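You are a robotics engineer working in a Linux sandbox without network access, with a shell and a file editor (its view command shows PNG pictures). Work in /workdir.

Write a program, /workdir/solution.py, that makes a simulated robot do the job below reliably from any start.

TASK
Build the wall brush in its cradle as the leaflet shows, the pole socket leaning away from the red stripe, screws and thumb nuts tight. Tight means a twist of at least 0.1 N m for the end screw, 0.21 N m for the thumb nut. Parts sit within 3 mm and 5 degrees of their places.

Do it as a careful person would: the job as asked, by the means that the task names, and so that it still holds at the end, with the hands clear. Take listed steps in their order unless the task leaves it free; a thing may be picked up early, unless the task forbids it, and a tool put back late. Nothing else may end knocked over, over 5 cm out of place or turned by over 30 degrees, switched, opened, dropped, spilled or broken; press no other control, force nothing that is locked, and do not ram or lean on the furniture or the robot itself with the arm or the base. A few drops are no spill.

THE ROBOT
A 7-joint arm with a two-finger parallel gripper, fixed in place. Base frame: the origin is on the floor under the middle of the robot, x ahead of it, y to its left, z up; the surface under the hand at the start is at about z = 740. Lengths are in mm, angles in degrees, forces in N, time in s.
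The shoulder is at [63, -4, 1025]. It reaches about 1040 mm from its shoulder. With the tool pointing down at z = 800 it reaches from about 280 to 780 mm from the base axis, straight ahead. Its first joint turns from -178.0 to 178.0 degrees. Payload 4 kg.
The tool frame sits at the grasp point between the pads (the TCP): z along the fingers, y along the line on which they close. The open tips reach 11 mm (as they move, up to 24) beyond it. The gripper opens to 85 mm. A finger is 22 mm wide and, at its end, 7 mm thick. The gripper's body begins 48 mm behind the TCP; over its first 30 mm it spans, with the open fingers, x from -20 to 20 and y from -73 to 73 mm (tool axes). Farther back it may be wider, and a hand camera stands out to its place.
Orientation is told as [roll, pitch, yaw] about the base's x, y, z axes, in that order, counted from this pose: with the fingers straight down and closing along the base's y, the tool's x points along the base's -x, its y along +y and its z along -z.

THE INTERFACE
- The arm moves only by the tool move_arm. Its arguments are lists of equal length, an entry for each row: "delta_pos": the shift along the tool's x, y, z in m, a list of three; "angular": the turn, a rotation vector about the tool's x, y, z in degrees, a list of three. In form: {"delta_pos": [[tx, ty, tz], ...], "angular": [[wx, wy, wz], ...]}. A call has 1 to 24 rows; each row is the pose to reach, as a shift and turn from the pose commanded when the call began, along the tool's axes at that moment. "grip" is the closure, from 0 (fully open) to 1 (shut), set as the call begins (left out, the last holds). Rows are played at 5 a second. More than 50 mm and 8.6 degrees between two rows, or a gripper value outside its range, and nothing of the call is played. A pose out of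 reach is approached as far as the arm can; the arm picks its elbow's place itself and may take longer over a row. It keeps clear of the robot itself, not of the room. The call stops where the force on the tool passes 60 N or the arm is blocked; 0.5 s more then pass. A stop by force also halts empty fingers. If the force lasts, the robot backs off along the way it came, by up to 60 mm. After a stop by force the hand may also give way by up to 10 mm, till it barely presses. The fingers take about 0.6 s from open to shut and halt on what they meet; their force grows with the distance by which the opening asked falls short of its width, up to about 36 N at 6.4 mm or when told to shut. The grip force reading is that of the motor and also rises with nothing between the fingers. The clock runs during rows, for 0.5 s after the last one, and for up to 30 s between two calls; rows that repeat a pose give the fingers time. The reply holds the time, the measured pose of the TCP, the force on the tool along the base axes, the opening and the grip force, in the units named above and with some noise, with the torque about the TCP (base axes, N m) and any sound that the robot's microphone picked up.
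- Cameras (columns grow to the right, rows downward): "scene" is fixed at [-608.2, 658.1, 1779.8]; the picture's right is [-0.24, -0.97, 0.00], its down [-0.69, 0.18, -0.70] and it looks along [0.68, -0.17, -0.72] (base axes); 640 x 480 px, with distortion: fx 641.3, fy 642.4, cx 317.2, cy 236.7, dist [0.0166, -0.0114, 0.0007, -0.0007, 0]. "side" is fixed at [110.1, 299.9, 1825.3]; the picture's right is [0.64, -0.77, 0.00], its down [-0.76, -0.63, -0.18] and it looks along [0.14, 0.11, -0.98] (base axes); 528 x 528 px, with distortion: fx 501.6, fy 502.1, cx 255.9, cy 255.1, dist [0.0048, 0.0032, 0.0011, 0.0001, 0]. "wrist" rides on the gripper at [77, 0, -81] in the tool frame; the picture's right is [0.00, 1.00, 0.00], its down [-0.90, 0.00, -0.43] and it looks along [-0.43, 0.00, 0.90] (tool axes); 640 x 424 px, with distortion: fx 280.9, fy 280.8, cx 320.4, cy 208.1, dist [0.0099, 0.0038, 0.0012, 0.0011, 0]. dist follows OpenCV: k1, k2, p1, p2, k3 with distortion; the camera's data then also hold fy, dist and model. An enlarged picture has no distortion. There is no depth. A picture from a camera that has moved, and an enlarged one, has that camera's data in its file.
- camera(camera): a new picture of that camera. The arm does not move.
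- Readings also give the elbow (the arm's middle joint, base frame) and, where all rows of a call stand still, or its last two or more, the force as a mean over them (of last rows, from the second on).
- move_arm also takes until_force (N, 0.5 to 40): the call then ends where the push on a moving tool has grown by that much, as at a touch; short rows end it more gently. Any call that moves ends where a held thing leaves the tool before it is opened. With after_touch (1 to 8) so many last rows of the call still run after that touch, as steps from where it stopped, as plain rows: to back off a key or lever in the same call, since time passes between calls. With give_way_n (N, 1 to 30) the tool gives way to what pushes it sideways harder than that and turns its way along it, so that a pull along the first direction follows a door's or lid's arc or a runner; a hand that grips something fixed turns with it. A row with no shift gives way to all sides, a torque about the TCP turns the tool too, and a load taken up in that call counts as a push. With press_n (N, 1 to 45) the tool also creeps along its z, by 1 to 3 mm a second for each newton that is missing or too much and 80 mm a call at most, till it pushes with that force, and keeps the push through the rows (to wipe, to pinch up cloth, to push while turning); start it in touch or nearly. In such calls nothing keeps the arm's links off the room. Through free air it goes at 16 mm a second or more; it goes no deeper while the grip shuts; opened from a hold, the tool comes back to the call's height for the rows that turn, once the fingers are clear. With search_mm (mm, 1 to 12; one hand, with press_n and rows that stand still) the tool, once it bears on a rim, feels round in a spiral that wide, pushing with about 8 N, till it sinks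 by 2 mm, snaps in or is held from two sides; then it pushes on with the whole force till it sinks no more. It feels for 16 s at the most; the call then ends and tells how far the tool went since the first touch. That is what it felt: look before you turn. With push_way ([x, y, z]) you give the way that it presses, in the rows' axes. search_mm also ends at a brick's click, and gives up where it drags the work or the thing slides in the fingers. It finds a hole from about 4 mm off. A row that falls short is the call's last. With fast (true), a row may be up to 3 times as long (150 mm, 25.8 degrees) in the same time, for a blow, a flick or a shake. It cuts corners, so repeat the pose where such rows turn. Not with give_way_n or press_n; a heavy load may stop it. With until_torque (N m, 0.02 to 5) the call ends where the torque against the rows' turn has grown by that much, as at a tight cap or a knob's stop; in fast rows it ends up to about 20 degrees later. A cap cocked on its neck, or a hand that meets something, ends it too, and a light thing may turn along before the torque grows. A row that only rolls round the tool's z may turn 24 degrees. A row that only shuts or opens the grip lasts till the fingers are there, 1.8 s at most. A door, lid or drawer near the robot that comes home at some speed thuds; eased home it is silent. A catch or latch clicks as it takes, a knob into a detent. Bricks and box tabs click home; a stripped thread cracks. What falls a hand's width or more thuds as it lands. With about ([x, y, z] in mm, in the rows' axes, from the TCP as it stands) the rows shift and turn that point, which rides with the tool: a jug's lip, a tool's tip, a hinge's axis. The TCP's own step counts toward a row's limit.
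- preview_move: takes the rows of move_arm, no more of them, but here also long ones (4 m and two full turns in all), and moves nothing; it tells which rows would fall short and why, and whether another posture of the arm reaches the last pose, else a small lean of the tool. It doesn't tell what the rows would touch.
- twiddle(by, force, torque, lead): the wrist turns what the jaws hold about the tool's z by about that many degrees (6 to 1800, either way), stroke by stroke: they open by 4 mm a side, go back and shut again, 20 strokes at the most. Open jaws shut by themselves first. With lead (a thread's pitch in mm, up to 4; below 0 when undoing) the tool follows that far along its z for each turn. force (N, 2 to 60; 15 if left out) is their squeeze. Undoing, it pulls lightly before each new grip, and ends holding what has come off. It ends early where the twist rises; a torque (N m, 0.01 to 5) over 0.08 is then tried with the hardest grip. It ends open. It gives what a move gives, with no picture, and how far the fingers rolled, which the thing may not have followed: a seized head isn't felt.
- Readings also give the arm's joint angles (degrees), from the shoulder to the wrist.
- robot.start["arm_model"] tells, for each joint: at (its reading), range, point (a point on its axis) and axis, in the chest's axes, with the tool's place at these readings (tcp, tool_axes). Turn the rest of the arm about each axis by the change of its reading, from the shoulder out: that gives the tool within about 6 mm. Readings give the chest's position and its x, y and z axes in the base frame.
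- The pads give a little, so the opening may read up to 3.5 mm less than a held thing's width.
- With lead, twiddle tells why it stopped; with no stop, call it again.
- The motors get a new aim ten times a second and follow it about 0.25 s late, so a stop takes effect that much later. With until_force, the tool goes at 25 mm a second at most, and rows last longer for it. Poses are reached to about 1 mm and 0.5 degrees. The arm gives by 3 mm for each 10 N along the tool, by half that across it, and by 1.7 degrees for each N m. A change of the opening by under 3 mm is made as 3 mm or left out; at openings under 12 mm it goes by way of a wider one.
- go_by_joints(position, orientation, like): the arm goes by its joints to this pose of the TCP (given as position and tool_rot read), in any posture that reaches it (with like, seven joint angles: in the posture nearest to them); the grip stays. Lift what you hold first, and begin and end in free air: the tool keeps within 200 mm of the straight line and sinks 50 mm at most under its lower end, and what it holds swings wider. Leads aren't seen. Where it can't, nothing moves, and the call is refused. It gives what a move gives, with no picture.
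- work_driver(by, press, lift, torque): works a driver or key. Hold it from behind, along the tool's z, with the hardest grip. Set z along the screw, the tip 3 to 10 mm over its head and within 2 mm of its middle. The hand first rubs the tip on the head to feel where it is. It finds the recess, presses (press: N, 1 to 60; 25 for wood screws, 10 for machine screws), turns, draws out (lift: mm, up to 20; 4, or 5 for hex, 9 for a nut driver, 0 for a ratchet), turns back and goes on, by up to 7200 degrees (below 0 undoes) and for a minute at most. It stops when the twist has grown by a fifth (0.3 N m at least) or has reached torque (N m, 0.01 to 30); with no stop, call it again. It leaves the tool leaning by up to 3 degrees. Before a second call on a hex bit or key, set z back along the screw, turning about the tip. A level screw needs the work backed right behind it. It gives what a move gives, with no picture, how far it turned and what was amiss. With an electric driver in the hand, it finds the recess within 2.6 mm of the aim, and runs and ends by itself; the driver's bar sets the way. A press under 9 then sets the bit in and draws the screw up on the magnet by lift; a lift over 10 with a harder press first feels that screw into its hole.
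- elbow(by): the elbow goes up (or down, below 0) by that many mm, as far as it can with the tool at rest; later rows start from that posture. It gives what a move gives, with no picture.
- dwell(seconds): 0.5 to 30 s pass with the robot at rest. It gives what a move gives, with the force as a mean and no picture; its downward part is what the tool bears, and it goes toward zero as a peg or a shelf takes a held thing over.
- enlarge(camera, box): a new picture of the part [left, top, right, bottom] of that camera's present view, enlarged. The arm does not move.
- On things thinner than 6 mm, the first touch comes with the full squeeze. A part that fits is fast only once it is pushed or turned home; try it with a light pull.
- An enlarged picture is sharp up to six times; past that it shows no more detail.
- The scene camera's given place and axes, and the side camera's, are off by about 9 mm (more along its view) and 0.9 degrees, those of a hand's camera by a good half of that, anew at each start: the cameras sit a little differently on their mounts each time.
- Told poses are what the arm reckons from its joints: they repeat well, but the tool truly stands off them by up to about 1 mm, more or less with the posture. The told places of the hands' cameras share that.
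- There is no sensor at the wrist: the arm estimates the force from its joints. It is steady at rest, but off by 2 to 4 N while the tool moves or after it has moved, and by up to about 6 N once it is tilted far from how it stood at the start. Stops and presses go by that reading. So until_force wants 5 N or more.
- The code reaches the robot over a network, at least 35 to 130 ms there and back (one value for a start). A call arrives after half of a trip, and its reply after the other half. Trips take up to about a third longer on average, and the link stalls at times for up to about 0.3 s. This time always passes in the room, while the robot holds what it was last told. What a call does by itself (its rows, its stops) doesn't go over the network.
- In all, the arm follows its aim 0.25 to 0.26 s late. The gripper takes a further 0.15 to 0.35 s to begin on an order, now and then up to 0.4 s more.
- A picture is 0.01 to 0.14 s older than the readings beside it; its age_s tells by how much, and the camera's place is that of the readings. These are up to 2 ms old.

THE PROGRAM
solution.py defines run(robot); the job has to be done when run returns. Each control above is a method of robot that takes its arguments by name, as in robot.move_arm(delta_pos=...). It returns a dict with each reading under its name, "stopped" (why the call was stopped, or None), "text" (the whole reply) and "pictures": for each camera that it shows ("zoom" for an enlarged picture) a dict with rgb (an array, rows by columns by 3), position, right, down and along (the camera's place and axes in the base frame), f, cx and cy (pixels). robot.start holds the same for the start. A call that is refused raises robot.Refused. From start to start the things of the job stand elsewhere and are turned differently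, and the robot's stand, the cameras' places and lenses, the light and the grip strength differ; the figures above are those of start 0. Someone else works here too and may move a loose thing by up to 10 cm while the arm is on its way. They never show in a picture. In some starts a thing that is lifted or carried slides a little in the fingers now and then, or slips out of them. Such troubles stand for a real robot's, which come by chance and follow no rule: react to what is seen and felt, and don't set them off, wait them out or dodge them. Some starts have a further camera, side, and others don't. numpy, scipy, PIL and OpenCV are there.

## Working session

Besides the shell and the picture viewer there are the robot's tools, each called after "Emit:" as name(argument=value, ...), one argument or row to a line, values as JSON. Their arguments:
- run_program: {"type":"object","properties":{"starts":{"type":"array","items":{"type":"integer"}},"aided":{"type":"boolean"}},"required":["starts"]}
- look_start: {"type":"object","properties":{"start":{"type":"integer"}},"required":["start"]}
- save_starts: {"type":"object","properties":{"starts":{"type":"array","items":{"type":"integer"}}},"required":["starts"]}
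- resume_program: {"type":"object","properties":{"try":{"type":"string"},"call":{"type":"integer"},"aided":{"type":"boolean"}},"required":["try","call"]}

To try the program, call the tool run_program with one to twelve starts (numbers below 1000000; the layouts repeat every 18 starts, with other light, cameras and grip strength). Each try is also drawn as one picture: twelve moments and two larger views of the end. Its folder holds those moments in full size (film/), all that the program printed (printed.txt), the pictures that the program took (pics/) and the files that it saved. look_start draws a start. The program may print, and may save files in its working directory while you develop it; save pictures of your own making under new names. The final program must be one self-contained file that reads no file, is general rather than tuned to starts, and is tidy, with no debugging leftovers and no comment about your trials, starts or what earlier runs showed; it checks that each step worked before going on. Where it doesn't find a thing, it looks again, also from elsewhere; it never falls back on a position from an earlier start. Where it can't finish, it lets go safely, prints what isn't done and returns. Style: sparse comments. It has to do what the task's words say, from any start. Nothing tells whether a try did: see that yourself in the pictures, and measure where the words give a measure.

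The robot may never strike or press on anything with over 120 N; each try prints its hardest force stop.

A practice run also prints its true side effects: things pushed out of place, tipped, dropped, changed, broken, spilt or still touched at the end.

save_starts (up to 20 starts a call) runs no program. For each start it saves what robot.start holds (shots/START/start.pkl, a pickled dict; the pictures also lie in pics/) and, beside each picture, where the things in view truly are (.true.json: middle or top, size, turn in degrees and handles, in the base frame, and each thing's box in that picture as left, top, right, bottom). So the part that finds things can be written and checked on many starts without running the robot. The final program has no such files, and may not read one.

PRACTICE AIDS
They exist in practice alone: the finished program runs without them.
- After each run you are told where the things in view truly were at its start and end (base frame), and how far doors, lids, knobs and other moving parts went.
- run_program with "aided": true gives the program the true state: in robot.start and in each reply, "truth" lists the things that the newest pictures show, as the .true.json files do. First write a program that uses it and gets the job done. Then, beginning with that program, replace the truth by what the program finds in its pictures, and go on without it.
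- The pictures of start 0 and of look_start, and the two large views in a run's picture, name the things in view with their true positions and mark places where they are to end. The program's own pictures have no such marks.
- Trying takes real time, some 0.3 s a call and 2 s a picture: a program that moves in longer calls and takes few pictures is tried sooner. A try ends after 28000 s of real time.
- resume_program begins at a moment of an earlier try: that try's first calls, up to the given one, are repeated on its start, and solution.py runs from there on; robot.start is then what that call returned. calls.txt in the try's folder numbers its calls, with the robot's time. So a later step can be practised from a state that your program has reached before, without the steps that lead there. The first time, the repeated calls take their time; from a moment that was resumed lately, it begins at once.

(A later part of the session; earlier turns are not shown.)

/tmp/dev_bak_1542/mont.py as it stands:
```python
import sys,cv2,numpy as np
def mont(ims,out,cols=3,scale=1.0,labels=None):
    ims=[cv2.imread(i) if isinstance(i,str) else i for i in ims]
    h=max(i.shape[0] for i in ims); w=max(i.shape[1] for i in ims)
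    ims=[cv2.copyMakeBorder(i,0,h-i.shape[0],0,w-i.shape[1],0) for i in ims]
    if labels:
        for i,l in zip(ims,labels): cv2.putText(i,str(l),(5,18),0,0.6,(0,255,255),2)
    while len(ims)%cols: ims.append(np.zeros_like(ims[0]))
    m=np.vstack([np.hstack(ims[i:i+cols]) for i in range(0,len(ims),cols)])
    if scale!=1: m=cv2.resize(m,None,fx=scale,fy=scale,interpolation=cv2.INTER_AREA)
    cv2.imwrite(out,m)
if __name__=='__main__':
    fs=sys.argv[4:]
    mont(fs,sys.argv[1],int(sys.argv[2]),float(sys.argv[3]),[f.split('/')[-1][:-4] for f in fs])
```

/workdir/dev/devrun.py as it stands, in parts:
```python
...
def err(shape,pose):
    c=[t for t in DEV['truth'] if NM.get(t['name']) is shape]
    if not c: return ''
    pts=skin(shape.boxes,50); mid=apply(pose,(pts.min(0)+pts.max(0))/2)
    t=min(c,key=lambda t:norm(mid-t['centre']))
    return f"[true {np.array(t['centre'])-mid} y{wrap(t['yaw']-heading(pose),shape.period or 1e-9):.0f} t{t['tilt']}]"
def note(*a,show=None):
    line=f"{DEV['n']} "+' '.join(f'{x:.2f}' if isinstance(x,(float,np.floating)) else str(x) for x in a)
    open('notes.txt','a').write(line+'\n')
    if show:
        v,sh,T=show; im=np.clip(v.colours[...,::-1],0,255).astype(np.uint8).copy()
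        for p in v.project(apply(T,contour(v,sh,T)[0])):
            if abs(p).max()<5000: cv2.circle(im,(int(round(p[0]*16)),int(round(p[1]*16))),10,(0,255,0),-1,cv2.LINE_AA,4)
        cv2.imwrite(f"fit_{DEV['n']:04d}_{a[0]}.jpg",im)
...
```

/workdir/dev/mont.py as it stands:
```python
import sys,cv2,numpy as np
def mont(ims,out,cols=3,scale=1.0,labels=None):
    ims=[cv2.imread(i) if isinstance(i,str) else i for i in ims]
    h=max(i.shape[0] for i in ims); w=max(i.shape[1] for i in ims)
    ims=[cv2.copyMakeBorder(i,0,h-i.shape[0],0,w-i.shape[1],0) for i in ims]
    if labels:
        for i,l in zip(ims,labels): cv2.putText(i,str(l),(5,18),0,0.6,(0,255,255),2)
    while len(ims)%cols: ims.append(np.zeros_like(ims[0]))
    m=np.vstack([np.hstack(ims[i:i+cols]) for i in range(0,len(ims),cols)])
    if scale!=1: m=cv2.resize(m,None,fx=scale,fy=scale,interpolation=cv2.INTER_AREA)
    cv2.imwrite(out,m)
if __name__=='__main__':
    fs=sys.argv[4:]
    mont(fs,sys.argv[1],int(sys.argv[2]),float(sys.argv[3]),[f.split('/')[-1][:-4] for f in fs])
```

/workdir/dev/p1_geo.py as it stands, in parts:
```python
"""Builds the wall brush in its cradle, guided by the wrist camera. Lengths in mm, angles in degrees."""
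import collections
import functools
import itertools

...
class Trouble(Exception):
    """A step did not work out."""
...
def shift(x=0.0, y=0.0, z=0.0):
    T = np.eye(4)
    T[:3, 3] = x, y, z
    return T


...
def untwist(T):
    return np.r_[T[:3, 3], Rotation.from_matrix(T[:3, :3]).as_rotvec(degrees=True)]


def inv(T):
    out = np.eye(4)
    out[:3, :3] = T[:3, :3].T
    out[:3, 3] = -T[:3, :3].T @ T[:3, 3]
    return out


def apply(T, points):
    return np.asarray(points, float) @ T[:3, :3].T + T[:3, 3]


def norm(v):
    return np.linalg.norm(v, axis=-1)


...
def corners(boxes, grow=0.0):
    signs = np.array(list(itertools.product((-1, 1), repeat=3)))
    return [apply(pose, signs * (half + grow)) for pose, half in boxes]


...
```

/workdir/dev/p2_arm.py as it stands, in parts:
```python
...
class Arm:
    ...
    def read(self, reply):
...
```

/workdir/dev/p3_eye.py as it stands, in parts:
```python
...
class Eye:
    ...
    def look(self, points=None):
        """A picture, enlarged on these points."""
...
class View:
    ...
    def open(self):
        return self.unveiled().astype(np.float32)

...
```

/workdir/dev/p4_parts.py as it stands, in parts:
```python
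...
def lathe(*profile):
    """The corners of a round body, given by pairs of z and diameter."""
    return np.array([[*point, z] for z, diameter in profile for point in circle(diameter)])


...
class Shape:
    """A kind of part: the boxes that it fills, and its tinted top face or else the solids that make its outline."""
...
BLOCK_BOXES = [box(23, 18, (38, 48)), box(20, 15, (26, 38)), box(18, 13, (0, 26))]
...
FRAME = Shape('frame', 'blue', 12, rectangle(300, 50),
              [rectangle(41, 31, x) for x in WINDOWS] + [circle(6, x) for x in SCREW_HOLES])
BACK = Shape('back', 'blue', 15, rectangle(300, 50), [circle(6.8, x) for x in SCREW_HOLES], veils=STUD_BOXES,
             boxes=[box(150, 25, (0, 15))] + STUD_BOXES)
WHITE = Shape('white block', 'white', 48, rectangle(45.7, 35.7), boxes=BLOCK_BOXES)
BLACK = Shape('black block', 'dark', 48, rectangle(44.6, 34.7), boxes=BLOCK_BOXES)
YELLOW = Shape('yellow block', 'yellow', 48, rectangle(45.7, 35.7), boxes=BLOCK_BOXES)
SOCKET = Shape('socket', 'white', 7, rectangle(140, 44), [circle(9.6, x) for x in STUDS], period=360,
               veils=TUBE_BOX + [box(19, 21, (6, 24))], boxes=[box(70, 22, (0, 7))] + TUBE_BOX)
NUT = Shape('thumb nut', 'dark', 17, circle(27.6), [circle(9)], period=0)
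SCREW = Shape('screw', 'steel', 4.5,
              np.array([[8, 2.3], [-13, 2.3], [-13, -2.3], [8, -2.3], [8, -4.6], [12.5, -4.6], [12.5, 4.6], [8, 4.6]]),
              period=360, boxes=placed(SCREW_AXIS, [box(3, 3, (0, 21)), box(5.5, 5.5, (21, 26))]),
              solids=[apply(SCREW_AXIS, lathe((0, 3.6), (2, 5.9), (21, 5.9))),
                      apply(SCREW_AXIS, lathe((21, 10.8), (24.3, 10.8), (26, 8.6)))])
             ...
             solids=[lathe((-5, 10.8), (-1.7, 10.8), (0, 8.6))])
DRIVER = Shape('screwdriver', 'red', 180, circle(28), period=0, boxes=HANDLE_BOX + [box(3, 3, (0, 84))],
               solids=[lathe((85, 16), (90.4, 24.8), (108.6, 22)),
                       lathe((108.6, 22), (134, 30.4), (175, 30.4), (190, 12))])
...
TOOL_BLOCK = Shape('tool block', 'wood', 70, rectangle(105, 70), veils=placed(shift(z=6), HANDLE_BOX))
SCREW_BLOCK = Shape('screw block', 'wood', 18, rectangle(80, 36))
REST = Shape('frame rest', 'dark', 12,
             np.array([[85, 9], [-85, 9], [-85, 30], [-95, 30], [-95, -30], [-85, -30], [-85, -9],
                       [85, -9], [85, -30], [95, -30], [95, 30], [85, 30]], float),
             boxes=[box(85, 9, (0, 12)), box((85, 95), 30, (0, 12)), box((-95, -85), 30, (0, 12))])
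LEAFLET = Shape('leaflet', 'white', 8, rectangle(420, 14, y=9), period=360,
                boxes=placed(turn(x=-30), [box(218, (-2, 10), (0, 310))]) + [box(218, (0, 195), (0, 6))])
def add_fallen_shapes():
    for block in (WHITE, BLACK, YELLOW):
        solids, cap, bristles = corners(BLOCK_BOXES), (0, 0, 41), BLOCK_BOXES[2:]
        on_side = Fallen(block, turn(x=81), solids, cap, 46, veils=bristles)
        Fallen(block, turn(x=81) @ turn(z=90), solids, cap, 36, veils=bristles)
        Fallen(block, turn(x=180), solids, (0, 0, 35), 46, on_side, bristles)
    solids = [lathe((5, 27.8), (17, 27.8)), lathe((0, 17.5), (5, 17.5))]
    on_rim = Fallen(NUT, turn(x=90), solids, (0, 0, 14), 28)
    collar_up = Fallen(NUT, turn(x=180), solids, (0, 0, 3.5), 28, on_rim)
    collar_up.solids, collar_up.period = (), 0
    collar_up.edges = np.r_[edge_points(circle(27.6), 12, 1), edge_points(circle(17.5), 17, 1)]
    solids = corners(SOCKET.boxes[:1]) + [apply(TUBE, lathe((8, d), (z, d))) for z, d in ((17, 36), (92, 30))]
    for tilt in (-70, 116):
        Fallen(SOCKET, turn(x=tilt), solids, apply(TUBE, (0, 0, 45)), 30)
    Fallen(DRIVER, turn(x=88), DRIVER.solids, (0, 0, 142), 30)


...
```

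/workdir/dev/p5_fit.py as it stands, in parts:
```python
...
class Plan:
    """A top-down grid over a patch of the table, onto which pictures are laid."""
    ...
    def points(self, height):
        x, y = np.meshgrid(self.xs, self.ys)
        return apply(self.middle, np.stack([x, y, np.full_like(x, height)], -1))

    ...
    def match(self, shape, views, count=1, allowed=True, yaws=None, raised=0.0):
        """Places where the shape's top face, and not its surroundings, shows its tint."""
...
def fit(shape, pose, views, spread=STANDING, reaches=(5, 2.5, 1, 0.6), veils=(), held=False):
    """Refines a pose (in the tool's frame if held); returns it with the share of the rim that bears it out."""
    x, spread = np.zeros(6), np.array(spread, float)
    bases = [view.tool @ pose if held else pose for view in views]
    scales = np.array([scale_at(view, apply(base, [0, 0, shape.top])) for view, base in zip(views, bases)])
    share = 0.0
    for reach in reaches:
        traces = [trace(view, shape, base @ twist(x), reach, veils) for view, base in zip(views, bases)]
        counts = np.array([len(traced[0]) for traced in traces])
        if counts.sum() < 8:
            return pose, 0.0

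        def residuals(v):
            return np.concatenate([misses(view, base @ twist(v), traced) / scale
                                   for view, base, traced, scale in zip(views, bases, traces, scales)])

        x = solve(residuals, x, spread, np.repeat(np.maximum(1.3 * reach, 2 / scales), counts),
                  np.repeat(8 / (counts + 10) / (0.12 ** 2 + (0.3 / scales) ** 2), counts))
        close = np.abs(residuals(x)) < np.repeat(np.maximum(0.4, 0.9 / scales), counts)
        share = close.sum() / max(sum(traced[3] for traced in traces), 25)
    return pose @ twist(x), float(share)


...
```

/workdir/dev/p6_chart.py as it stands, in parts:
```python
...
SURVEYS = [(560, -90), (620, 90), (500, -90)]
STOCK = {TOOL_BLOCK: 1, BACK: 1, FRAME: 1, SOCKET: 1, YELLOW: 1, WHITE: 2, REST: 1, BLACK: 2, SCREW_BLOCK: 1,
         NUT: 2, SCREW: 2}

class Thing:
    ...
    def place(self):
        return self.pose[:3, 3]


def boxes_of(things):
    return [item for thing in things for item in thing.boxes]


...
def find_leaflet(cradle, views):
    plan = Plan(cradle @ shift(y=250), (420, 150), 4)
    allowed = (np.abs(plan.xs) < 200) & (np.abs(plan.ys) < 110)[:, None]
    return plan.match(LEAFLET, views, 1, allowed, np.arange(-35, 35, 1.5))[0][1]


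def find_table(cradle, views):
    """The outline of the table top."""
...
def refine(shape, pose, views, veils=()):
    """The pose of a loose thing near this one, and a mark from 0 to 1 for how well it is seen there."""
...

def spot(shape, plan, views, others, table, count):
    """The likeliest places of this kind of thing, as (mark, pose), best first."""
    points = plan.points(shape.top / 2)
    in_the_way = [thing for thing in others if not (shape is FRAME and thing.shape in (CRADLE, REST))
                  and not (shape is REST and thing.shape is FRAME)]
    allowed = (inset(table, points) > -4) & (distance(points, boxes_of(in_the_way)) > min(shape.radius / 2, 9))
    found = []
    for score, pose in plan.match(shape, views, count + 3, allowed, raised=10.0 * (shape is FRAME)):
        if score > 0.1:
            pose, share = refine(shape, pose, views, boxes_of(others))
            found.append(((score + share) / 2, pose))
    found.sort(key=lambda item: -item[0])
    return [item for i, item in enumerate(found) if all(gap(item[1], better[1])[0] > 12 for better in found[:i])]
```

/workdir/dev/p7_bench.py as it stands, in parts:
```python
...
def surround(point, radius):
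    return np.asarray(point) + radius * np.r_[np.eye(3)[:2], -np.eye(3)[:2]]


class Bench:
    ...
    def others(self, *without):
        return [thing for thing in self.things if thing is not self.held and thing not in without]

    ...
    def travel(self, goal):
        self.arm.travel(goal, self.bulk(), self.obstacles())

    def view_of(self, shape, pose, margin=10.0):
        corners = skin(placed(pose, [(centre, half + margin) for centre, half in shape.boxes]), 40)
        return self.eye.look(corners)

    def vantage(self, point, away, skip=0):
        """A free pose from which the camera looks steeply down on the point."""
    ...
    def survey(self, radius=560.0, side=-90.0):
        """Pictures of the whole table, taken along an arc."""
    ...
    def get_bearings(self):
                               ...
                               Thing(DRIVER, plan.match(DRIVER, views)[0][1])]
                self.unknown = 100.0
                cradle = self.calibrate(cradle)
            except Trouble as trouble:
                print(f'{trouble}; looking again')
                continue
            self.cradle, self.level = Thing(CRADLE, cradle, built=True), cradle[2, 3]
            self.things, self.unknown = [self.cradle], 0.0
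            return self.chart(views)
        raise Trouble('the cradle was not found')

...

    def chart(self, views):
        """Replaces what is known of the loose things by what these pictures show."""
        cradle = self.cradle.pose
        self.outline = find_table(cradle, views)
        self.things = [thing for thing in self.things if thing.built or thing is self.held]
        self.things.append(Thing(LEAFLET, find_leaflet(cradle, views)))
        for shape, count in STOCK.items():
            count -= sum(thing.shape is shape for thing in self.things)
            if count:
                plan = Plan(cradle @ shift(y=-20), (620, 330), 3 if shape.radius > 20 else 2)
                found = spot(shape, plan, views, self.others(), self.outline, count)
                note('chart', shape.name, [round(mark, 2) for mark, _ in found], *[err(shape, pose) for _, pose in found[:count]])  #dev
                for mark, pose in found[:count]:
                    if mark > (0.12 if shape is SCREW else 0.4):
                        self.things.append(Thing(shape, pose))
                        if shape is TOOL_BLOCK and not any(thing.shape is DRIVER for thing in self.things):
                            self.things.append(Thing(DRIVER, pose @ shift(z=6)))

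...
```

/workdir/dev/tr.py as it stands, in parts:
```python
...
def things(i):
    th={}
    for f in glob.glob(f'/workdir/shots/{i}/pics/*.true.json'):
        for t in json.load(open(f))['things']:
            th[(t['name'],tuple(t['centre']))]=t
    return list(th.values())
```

View /tmp/m.png

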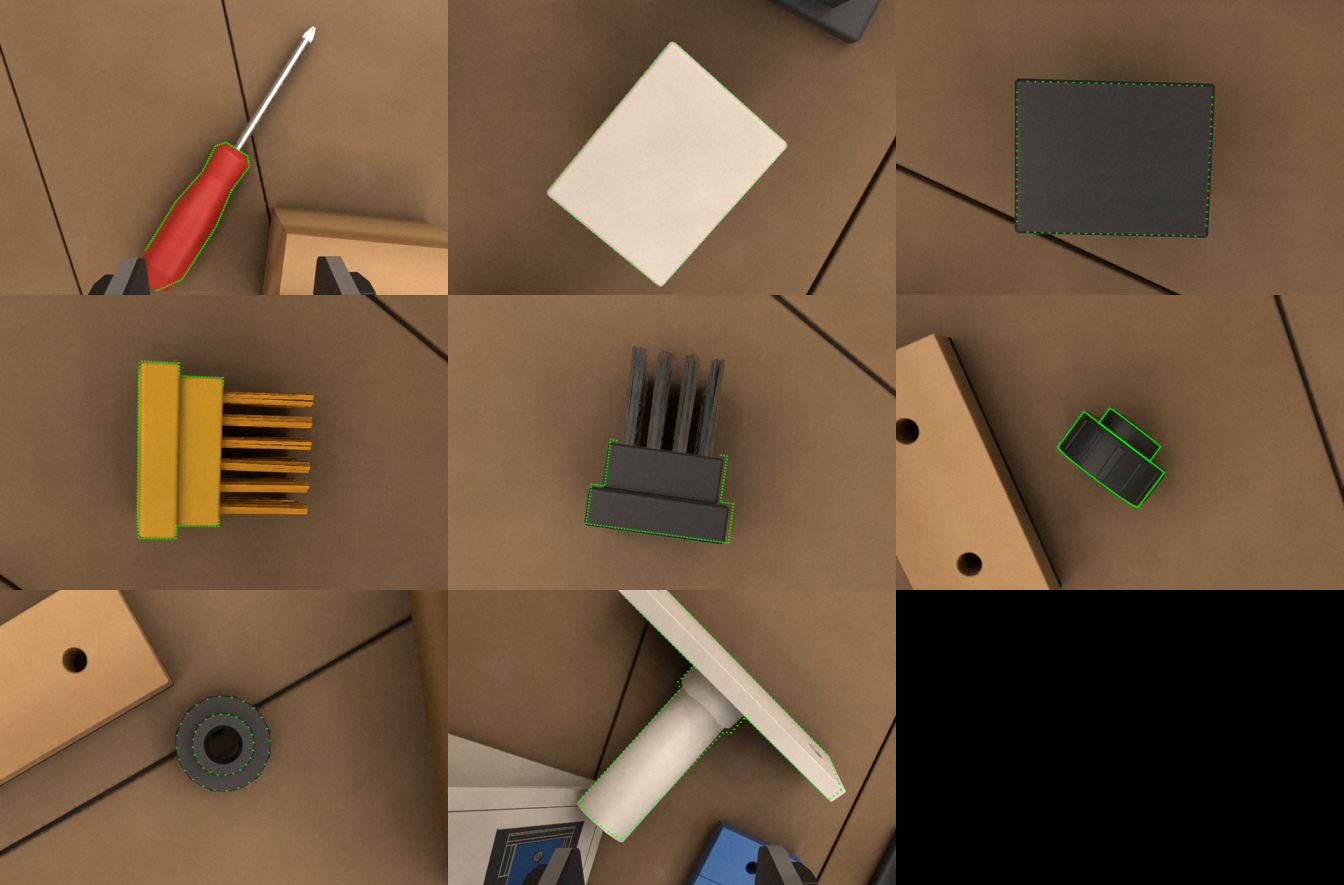

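```bash
cd /workdir; python3 - <<'E'
def sub(f,a,b,n=1):
    s=open(f).read(); assert s.count(a)==1,(f,a,s.count(a)); open(f,'w').write(s.replace(a,b))
sub('dev/p1_geo.py','import collections\n','import collections\nimport contextlib\n')
sub('dev/p4_parts.py',"solids, cap, bristles = corners(BLOCK_BOXES), (0, 0, 41)","solids, cap, bristles = corners(BLOCK_BOXES, -0.25), (0, 0, 41)")
sub('dev/p4_parts.py',"DRIVER = Shape(","HEAD.kind = SCREW\nDRIVER = Shape(")
sub('dev/p5_fit.py',"    x, spread = np.zeros(6), np.array(spread, float)\n    bases","    x, spread = np.zeros(6), np.r_[spread[:5], spread[5] if shape.period else 0.02]\n    bases")
sub('dev/p6_chart.py','''STOCK = {TOOL_BLOCK: 1, BACK: 1, FRAME: 1, SOCKET: 1, YELLOW: 1, WHITE: 2, REST: 1, BLACK: 2, SCREW_BLOCK: 1,
         NUT: 2, SCREW: 2}''','''STOCK = {TOOL_BLOCK: 1, DRIVER: 1, BACK: 1, FRAME: 1, SOCKET: 1, YELLOW: 1, WHITE: 2, REST: 1, BLACK: 2,
         SCREW_BLOCK: 1, NUT: 2, SCREW: 2}
DRIVER_HOLE = shift(z=6)''')
sub('dev/p6_chart.py',"    points = plan.points(shape.top / 2)\n","    points = plan.points(3)\n")
sub('dev/p6_chart.py','''def spot(shape, plan''','''def states(kind):
    """The ways in which this kind of part can rest on the table."""
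    return kind.fallen if kind is DRIVER else [kind] + kind.fallen


def spot(shape, plan''')
sub('dev/p6_chart.py',"plan.match(shape, views, count + 3, allowed","plan.match(shape, views, count, allowed")
f='dev/p7_bench.py'; s=open(f).read()
s=s.replace("return self.chart(views)","return self.chart(views, first=True)")
a=s.index('    def chart(self')
s=s[:a]+'''    def count(self, kind):
        return sum(thing.shape.kind is kind for thing in self.things)

    def chart(self, views, first=False):
        """Replaces what is known of the loose things by what these pictures show."""
        cradle = self.cradle.pose
        self.outline = find_table(cradle, views)
        self.things = [thing for thing in self.things if thing.built or thing is self.held]
        self.things.append(Thing(LEAFLET, find_leaflet(cradle, views)))
        for kind, count in STOCK.items():
            for shape in states(kind):
                missing = count - self.count(kind)
                if missing > 0 and (shape is kind or not first):
                    plan = Plan(cradle @ shift(y=-20), (620, 330), 3 if shape.radius > 20 else 2)
                    found = spot(shape, plan, views, self.others(), self.outline, missing + 3)
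                    note('chart', shape.name, [round(mark, 2) for mark, _ in found], *[err(shape, pose) for _, pose in found[:missing]])  #dev
                    least = 0.12 if shape is SCREW else 0.4 if shape is kind else 0.5
                    self.things += [Thing(shape, pose) for mark, pose in found[:missing] if mark > least]
            if kind is DRIVER and self.count(TOOL_BLOCK) and not self.count(DRIVER):
                self.things.append(Thing(DRIVER, self.loose(TOOL_BLOCK).pose @ DRIVER_HOLE))

    def loose(self, kind):
        """The nearest thing of this kind that is not built in yet."""
        for arc in SURVEYS + [None]:
            found = [thing for thing in self.things if thing.shape.kind is kind and not thing.built]
            if found:
                return min(found, key=lambda thing: norm(thing.place - self.cradle.place))
            if arc:
                self.chart(self.survey(*arc))
        raise Trouble(f'no {kind.name} was found')

    def sight(self, thing):
        """Looks at a loose thing from here; True if it is about where it was thought to be."""
        if thing.shape is DRIVER:
            return self.sight_driver(thing)
        view = self.view_of(thing.shape, thing.pose)
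        veils = boxes_of([other for other in self.others(thing) if other.shape is not DRIVER])
        pose, mark = refine(thing.shape, thing.pose, [view], veils)
        note('sight', thing.shape.name, mark, untwist(inv(thing.pose) @ pose), err(thing.shape, pose), show=(view, thing.shape, pose))  #dev
        if mark > 0.45:
            thing.pose = pose
        return mark > 0.45

    def sight_driver(self, driver):
        """Looks at the tool block; True if the screwdriver stands in it."""
        if not self.sight(self.loose(TOOL_BLOCK)):
            return False
        driver.pose = self.loose(TOOL_BLOCK).pose @ DRIVER_HOLE
        view = self.eye.look(apply(driver.pose, lathe((84, 50), (190, 50))))
        pose, share = fit(DRIVER, driver.pose, [view], (1, 1, 1, 1.5, 1.5, 0.02), (8, 5, 2, 1))
        note('standing', share, untwist(inv(driver.pose) @ pose), err(DRIVER, pose), show=(view, DRIVER, pose))  #dev
        return share > 0.25

    def recognise(self, kind, middle, reach, view, count):
        """The likeliest things of this kind within reach of the middle, upright or fallen, as (mark, thing)."""
        found = []
        for shape in states(kind):
            plan = Plan(shift(*middle[:2], self.level), [reach + shape.radius] * 2, np.clip(shape.radius / 12, 1.5, 3))
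            found += [(mark + 0.08 * (shape is kind), Thing(shape, pose))
                      for mark, pose in spot(shape, plan, [view], self.others(), self.outline, count)]
        found.sort(key=lambda item: -item[0])
        note('recognise', [(round(mark, 2), states(kind).index(thing.shape), thing.place[:2].round()) for mark, thing in found[:4]], show=found and (view, found[0][1].shape, found[0][1].pose))  #dev
        return [(mark, thing) for mark, thing in found if mark > (0.28 if kind is SCREW else 0.55)]

    def look_down(self, point, away, radius, unknown, skip=0):
        """A picture from above, the hand keeping clear of unknown things of this height."""
        self.unknown = unknown
        try:
            self.travel(self.vantage(point, away, skip))
        finally:
            self.unknown = 0.0
        return self.eye.look(surround(point, radius))

    def search(self, thing):
        """Looks round the place from which a thing has gone; it is forgotten if it is not there."""
        kind, middle = thing.shape.kind, np.r_[thing.place[:2], self.level]
        tallest = 200 if kind in (DRIVER, TOOL_BLOCK) else 100
        self.things.remove(thing)
        for skip in (0, 9):
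            view = self.look_down(middle, 240 + tallest, 140 + kind.radius, tallest, skip)
            for _, found in self.recognise(kind, middle, 145, view, 4)[:2]:
                if kind.fallen:
                    near = self.look_down(found.place, 190 + 1.5 * found.shape.radius, 20 + 1.7 * found.shape.radius, 50)
                    found = next((other for _, other in self.recognise(kind, found.place, 25, near, 1)), None)
                if found:
                    thing.shape, thing.pose = found.shape, found.pose
                    return self.things.append(thing)
'''
open(f,'w').write(s)
E
grep -n "veils = boxes_of(\[other" -B3 -A3 /tmp/dev_bak_*/p7_bench.py | head -20; grep -h "sight tool block" runs/020*/notes.txt
```

```text
133-    def sight(self, thing):
134-        """Looks at a loose thing from here; True if it is about where it was thought to be."""
135-        view = self.view_of(thing.shape, thing.pose)
136:        veils = boxes_of([other for other in self.others() if other.pose is not thing.pose])
137-        pose, mark = refine(thing.shape, thing.pose, [view], veils)
138-        note('sight', thing.shape.name, mark, untwist(inv(thing.pose) @ pose), err(thing.shape, pose), show=(view, thing.shape, pose))  #dev
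139-        if mark > 0.45:
258 sight tool block 1.00 [-0.2  0.5 -0.   0.  -0.   0.1] [true [ 1.   1.7 -0. ] y-0 t0]
313 sight tool block 1.00 [ 0.  -0.1 -0.   0.  -0.   0. ] [true [ 0.9  1.8 -0. ] y-0 t0]
249 sight tool block 0.63 [-0.2 -0.2 -0.  -0.  -0.   0. ] [true [-0.8  1.5  0. ] y-0 t0]
294 sight tool block 1.00 [ 0.1 -0.1 -0.  -0.  -0.  -0. ] [true [-0.9  1.5  0. ] y-0 t0]
291 sight tool block 0.69 [-0.2 -0.8 -0.  -0.  -0.  -0.1] [true [ 1.2 -0.8  0. ] y-1 t0]
329 sight tool block 0.67 [ 0.3  0.  -0.  -0.  -0.  -0. ] [true [ 1.  -0.9  0. ] y-0 t0]
324 sight tool block 1.00 [-0.3 -0.7 -0.  -0.  -0.  -0.1] [true [0.9 1.2 0. ] y0 t0]
291 sight tool block 0.50 [ 0.4 -1.2 -0.  -0.  -0.   0.1] [true [ 0.2 -2.2  0. ] y-1 t0]
335 sight tool block 1.00 [-0.1 -0.1 -0.  -0.  -0.   0. ] [true [ 0.2 -2.1  0.1] y-1 t0]
301 sight tool block 0.53 [ 0.2  0.  -0.   0.  -0.  -0. ] [true [-0.9 -0.8 -0. ] y0 t0]
```

```bash
cd /workdir; grep -H "sight tool block" runs/020*/notes.txt | cut -c1-70; python3 dev/mont.py /tmp/m.png 2 1 runs/020_start26/fit_0291_sight.jpg runs/020_start27/fit_0301_sight.jpg runs/020_start20/fit_0249_sight.jpg runs/020_start19/fit_0258_sight.jpg
```

```text
runs/020_start19/notes.txt:258 sight tool block 1.00 [-0.2  0.5 -0.   
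runs/020_start19/notes.txt:313 sight tool block 1.00 [ 0.  -0.1 -0.   
runs/020_start20/notes.txt:249 sight tool block 0.63 [-0.2 -0.2 -0.  -
runs/020_start20/notes.txt:294 sight tool block 1.00 [ 0.1 -0.1 -0.  -
runs/020_start24/notes.txt:291 sight tool block 0.69 [-0.2 -0.8 -0.  -
runs/020_start24/notes.txt:329 sight tool block 0.67 [ 0.3  0.  -0.  -
runs/020_start25/notes.txt:324 sight tool block 1.00 [-0.3 -0.7 -0.  -
runs/020_start26/notes.txt:291 sight tool block 0.50 [ 0.4 -1.2 -0.  -
runs/020_start26/notes.txt:335 sight tool block 1.00 [-0.1 -0.1 -0.  -
runs/020_start27/notes.txt:301 sight tool block 0.53 [ 0.2  0.  -0.   
```

View /tmp/m.png

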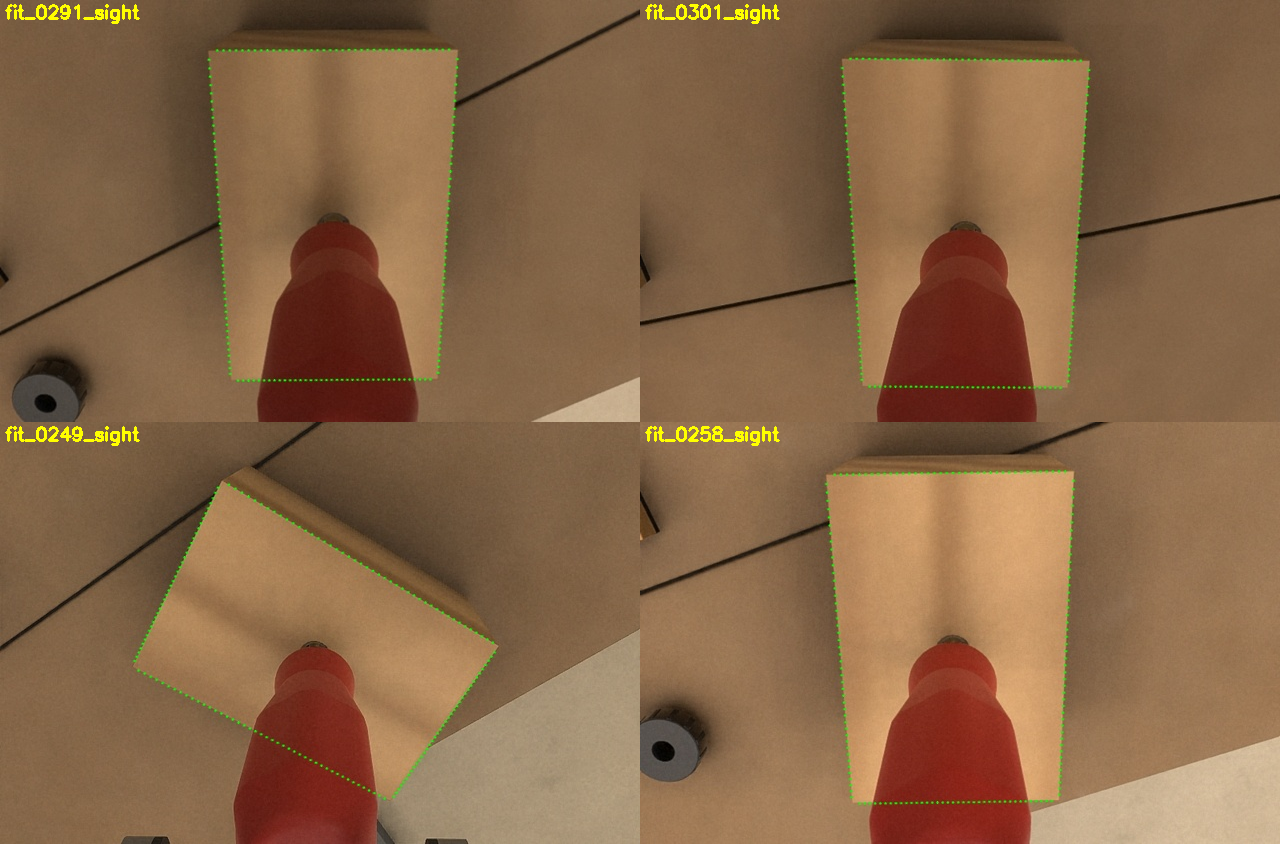

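```bash
cd /workdir; python3 - <<'E'
import re,glob,collections
D=collections.defaultdict(list)
for f in glob.glob('runs/020*/notes.txt'):
    for l in open(f):
        m=re.match(r'(\d+) (sight|hold|remeasure|outline|head|nut) ?([a-z ]*?) ([\d.]+) ',l)
        if m: D[m[2],m[3]].append((float(m[4]),f[14:16]+':'+m[1]))
for k,v in sorted(D.items()): v.sort(); print(k,len(v),v[:5])
E
grep -h "chart" runs/020*/notes.txt | cut -d' ' -f2- | sed 's/\[true.*//' | sort | awk '{print}' | cut -c1-70 | python3 -c "
import sys,re,collections
D=collections.defaultdict(list)
for l in sys.stdin:
    m=re.match(r'chart (.*?) \[(.*)\]',l); D[m[1]].append([float(x) for x in re.findall(r'\d\.\d+',m[2])][:3])
for k,v in D.items(): print(k,v[:9])
"
```

```text
('head', '') 54 [(0.7, '27:268'), (0.71, '27:310'), (0.73, '27:346'), (0.73, '27:430'), (0.73, '27:479')]
('hold', 'back') 12 [(0.94, '25:225'), (0.97, '27:235'), (0.98, '19:193'), (0.98, '19:198'), (1.0, '20:185')]
('hold', 'black block') 37 [(0.6, '25:181'), (0.64, '27:104'), (0.65, '21:111'), (0.66, '26:106'), (0.69, '26:166')]
('hold', 'frame') 16 [(0.92, '23:54'), (0.92, '25:50'), (0.93, '25:46'), (0.94, '20:49'), (0.94, '27:50')]
('hold', 'socket') 8 [(0.98, '20:312'), (1.0, '19:331'), (1.0, '19:334'), (1.0, '20:315'), (1.0, '24:347')]
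('hold', 'thumb nut') 58 [(0.4, '20:396'), (0.4, '24:446'), (0.41, '20:471'), (0.43, '19:496'), (0.43, '20:440')]
('hold', 'white block') 32 [(0.41, '25:67'), (0.57, '26:76'), (0.71, '26:80'), (0.72, '23:68'), (0.72, '25:71')]
('hold', 'yellow block') 20 [(0.74, '21:135'), (0.75, '25:127'), (0.76, '26:126'), (0.78, '21:130'), (0.81, '27:138')]
('nut', '') 1 [(7.33, '26:457')]
('outline', 'screw') 28 [(0.42, '25:247'), (0.45, '24:257'), (0.51, '26:233'), (0.66, '19:218'), (0.68, '27:254')]
('outline', 'screwdriver') 52 [(0.5, '25:475'), (0.53, '25:486'), (0.56, '24:297'), (0.56, '25:465'), (0.59, '19:263')]
('remeasure', 'back') 27 [(0.72, '20:424'), (0.75, '20:335'), (0.75, '26:475'), (0.76, '19:487'), (0.77, '20:355')]
('remeasure', 'black block') 16 [(0.64, '26:115'), (0.71, '21:120'), (0.76, '23:124'), (0.83, '27:114'), (0.86, '24:177')]
('remeasure', 'frame') 49 [(0.66, '25:156'), (0.81, '23:60'), (0.82, '25:128'), (0.83, '23:115'), (0.86, '25:72')]
('remeasure', 'socket') 4 [(0.74, '24:357'), (0.78, '26:365'), (0.81, '20:323'), (1.0, '19:342')]
('remeasure', 'white block') 16 [(0.97, '19:85'), (1.0, '19:180'), (1.0, '20:174'), (1.0, '20:78'), (1.0, '21:195')]
('remeasure', 'yellow block') 8 [(0.9, '25:164'), (0.99, '21:146'), (1.0, '19:127'), (1.0, '20:126'), (1.0, '23:148')]
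('sight', 'back') 6 [(1.0, '19:187'), (1.0, '20:180'), (1.0, '24:205'), (1.0, '25:220'), (1.0, '26:203')]
('sight', 'black block') 19 [(0.63, '24:157'), (0.71, '27:175'), (0.76, '21:152'), (0.76, '23:105'), (0.77, '21:100')]
('sight', 'frame') 8 [(0.95, '27:45'), (0.97, '21:56'), (0.97, '23:43'), (0.98, '24:37'), (0.98, '25:41')]
('sight', 'screw') 16 [(0.66, '24:252'), (0.66, '26:227'), (0.69, '19:211'), (0.77, '24:231'), (0.77, '25:242')]
('sight', 'socket') 4 [(0.84, '26:347'), (0.93, '24:342'), (0.98, '20:307'), (0.99, '19:326')]
('sight', 'thumb nut') 17 [(0.54, '24:388'), (0.83, '26:373'), (0.9, '20:327'), (0.96, '24:361'), (1.0, '19:346')]
('sight', 'tool block') 10 [(0.5, '26:291'), (0.53, '27:301'), (0.63, '20:249'), (0.67, '24:329'), (0.69, '24:291')]
('sight', 'white block') 16 [(0.88, '24:181'), (0.88, '26:71'), (0.89, '20:154'), (0.89, '21:76'), (0.97, '25:194')]
('sight', 'yellow block') 11 [(0.72, '27:117'), (0.78, '25:115'), (0.85, '23:128'), (0.94, '20:106'), (0.97, '24:120')]
back [[0.79, 0.57, 0.56], [0.87, 0.6, 0.58], [0.87, 0.62, 0.6], [0.88, 0.62, 0.59], [0.89, 0.62, 0.61], [0.89, 0.66, 0.61], [0.9, 0.61, 0.61], [0.91, 0.64, 0.63]]
black block [[0.77, 0.72, 0.33], [0.81, 0.71, 0.45], [0.81, 0.78, 0.22], [0.82, 0.77, 0.29], [0.84, 0.81, 0.35], [0.86, 0.83, 0.27], [0.86, 0.84, 0.37], [0.9, 0.88, 0.39]]
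frame [[0.66, 0.27, 0.12], [0.68, 0.4, 0.37], [0.75, 0.41, 0.4], [0.76, 0.49, 0.43], [0.77, 0.5, 0.43], [0.79, 0.5, 0.42], [0.79, 0.53, 0.46], [0.8, 0.51, 0.48]]
frame rest [[0.41, 0.19, 0.19], [0.42, 0.16, 0.15], [0.47, 0.19, 0.18], [0.48, 0.19, 0.18], [0.54, 0.22, 0.21], [0.69, 0.3, 0.25], [0.71, 0.37, 0.37], [0.75, 0.36, 0.36], [0.75, 0.37, 0.36]]
screw [[0.2, 0.2, 0.19], [0.21, 0.2, 0.19], [0.21, 0.2, 0.2], [0.21, 0.2, 0.2], [0.22, 0.2, 0.2], [0.22, 0.21, 0.19], [0.22, 0.21, 0.2], [0.22, 0.21, 0.2], [0.22, 0.21, 0.2]]
screw block [[0.82, 0.46, 0.44], [0.85, 0.52, 0.5], [0.89, 0.5, 0.49], [0.89, 0.51, 0.49], [0.9, 0.51, 0.45], [0.91, 0.51, 0.47], [0.91, 0.51, 0.5], [0.91, 0.51, 0.5], [0.91, 0.52, 0.5]]
socket [[0.8, 0.45, 0.37], [0.8, 0.46, 0.45], [0.84, 0.46, 0.35], [0.85, 0.47, 0.46], [0.86, 0.44, 0.43], [0.86, 0.48, 0.45], [0.87, 0.44, 0.37], [0.87, 0.46, 0.46]]
thumb nut [[0.78, 0.77, 0.16], [0.81, 0.75, 0.15], [0.82, 0.78, 0.16], [0.83, 0.79, 0.17], [0.83, 0.81, 0.16], [0.83, 0.81, 0.17], [0.84, 0.76, 0.13], [0.84, 0.78, 0.13]]
tool block [[0.62, 0.51, 0.5], [0.63, 0.26, 0.23], [0.66, 0.26, 0.21], [0.66, 0.29, 0.25], [0.66, 0.34, 0.28], [0.66, 0.51, 0.43], [0.69, 0.49, 0.48], [0.7, 0.31, 0.31], [0.71, 0.25, 0.24]]
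white block [[0.88, 0.81, 0.47], [0.9, 0.88, 0.39], [0.9, 0.9, 0.35], [0.91, 0.87, 0.39], [0.92, 0.89, 0.35], [0.92, 0.91, 0.33], [0.92, 0.91, 0.4], [0.92, 0.92, 0.35]]
yellow block [[0.79, 0.36, 0.29], [0.81, 0.41, 0.27], [0.83, 0.31, 0.17], [0.84, 0.31, 0.19], [0.86, 0.3, 0.23], [0.9, 0.27, 0.2], [0.91, 0.42, 0.25], [0.92, 0.26, 0.18]]
```

```bash
cd /workdir; grep -H "chart screw \[" runs/020*/notes.txt | cut -c14-220; grep -H -E "search|sight screw" runs/020*/notes.txt | cut -c14-150
```

```text
t19/notes.txt:37 chart screw [0.48, 0.47, 0.24, 0.22, 0.21] [true [ 0.2  3.  -1.3] y122 t82] [true [ 0.4  2.9 -1.3] y174 t82]
t20/notes.txt:34 chart screw [0.51, 0.33, 0.21, 0.21, 0.2] [true [-1.3  0.5 -1.3] y170 t82] [true [ 0.1  2.5 -1.3] y-178 t82]
t21/notes.txt:49 chart screw [0.36, 0.29, 0.23, 0.22, 0.21] [true [ 0.4  1.5 -1.3] y177 t82] [true [ 1.9  1.  -1.3] y-172 t82]
t23/notes.txt:40 chart screw [0.34, 0.24, 0.21, 0.21, 0.19] [true [ 2.3 -2.2 -1.3] y174 t82] [true [ 2.8 -1.3 -1.3] y177 t82]
t24/notes.txt:34 chart screw [0.4, 0.34, 0.2, 0.2, 0.19] [true [ 1.7 -1.1 -1.3] y111 t82] [true [ 2.6 -0.7 -1.3] y-176 t82]
t25/notes.txt:37 chart screw [0.42, 0.27, 0.21, 0.21, 0.2] [true [ 0.3  2.6 -1.3] y-178 t82] [true [ 2.9  2.3 -1.3] y114 t82]
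t26/notes.txt:34 chart screw [0.49, 0.3, 0.21, 0.21, 0.19] [true [ 2.2 -2.3 -1.3] y122 t82] [true [ 0.9 -2.1 -1.3] y-114 t82]
t26/notes.txt:500 chart screw [0.23, 0.2, 0.2, 0.19, 0.18] [true [-171.5  347.8   52.7] y-83 t0] [true [-331.8  329.4   52.7] y1 t0]
t26/notes.txt:516 chart screw [0.22, 0.21, 0.2, 0.19, 0.18] [true [-331.4  335.4   52.7] y17 t0] [true [-235.8  421.6   52.7] y-87 t0]
t26/notes.txt:537 chart screw [0.21, 0.2, 0.19, 0.18, 0.16] [true [-208.8  340.7   52.7] y93 t0] [true [-433.   227.5   52.7] y-7 t0]
t26/notes.txt:554 chart screw [0.22, 0.21, 0.19, 0.18, 0.17] [true [-321.4  315.6   52.7] y-179 t0] [true [-157.3  352.1   52.7] y93 t0]
t26/notes.txt:570 chart screw [0.22, 0.21, 0.2, 0.19, 0.18] [true [-334.4  333.9   52.7] y-3 t0] [true [-236.8  423.1   52.7] y-83 t0]
t26/notes.txt:588 chart screw [0.21, 0.2, 0.2, 0.17, 0.17] [true [-209.   342.3   52.7] y93 t0] [true [-422.1  215.8   52.7] y173 t0]
t26/notes.txt:604 chart screw [0.23, 0.21, 0.2, 0.19, 0.17] [true [-166.8  355.5   52.7] y33 t0] [true [-323.3  315.7   52.7] y-179 t0]
t26/notes.txt:620 chart screw [0.22, 0.2, 0.2, 0.19, 0.17] [true [-333.   335.8   52.7] y13 t0] [true [-436.   231.6   52.7] y-7 t0]
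t26/notes.txt:638 chart screw [0.2, 0.2, 0.19, 0.19, 0.16] [true [ 425.2 -228.8   52.6] y-99 t0] [true [-214.9  332.5   52.7] y-127 t0]
t26/notes.txt:655 chart screw [0.22, 0.21, 0.2, 0.19, 0.17] [true [-159.3  350.8   52.7] y93 t0] [true [-328.   330.5   52.7] y25 t0]
t26/notes.txt:673 chart screw [0.23, 0.21, 0.2, 0.18, 0.17] [true [-333.7  334.7   52.7] y5 t0] [true [-234.2  435.3   52.7] y1 t0]
t26/notes.txt:691 chart screw [0.21, 0.2, 0.2, 0.17, 0.16] [true [-422.1  215.8   52.7] y173 t0] [true [-209.7  341.4   52.7] y93 t0]
t27/notes.txt:36 chart screw [0.43, 0.38, 0.22, 0.22, 0.2] [true [-1.5 -0.6 -1.3] y117 t82] [true [-0.3  0.7 -1.3] y175 t82]
t19/notes.txt:211 sight screw 0.69 [ 0.4  0.   0.  -0.  -0.  -3.7] [true [ 0.8  1.8 -1.3] y118 t82]
t19/notes.txt:238 sight screw 0.85 [-0.8 -0.7  0.   0.  -0.   4.9] [true [ 0.6  2.1 -1.3] y117 t82]
t20/notes.txt:202 sight screw 1.00 [ 1.4  0.   0.  -0.   0.  -7.3] [true [-0.3  0.9 -1.3] y117 t82]
t20/notes.txt:226 sight screw 0.94 [-2.2 -0.7  0.   0.   0.   3. ] [true [-1.2  0.6 -1.3] y179 t82]
t24/notes.txt:231 sight screw 0.77 [-1.3  0.9  0.   0.  -0.   2.7] [true [ 1.2 -1.4 -1.3] y-179 t82]
t24/notes.txt:252 sight screw 0.66 [-0.9 -1.2  0.  -0.  -0.  -3.9] [true [ 0.9 -2.3 -1.3] y115 t82]
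t24/notes.txt:269 sight screw 0.86 [ 0.4 -1.7  0.   0.   0.  -0.1] [true [ 0.1 -1.5 -1.3] y117 t82]
t25/notes.txt:242 sight screw 0.77 [-0.3  0.4  0.   0.   0.   1.8] [true [ 0.5  2.1 -1.3] y-180 t82]
t25/notes.txt:259 sight screw 0.88 [-1.3  0.5  0.   0.   0.   0.5] [true [ 1.1  1.5 -1.3] y117 t82]
t25/notes.txt:271 search screw [0.4]
t25/notes.txt:274 sight screw 0.81 [0.2 0.7 0.  0.  0.  0. ] [true [ 1.3  1.1 -1.3] y89 t82]
t25/notes.txt:300 sight screw 0.95 [-0.2 -2.   0.   0.   0.  -3.9] [true [ 1.   1.6 -1.3] y118 t82]
t26/notes.txt:227 sight screw 0.66 [-1.6 -0.8  0.   0.   0.   6.9] [true [ 0.5 -1.7 -1.3] y115 t82]
t26/notes.txt:248 sight screw 0.90 [-1.7 -0.2  0.   0.   0.  -2.7] [true [ 1.2 -1.4 -1.4] y117 t82]
t26/notes.txt:270 sight screw 0.82 [-0.1  0.8  0.  -0.  -0.   3.7] [true [ 0.3 -2.7 -1.3] y-118 t82]
t27/notes.txt:249 sight screw 0.90 [ 0.4 -0.  -0.   0.  -0.  -0.8] [true [-1.3 -0.9 -1.3] y118 t82]
t27/notes.txt:273 sight screw 0.80 [-1.7 -0.7  0.   0.   0.  -3.7] [true [-1.2 -0.9 -1.3] y179 t82]
```

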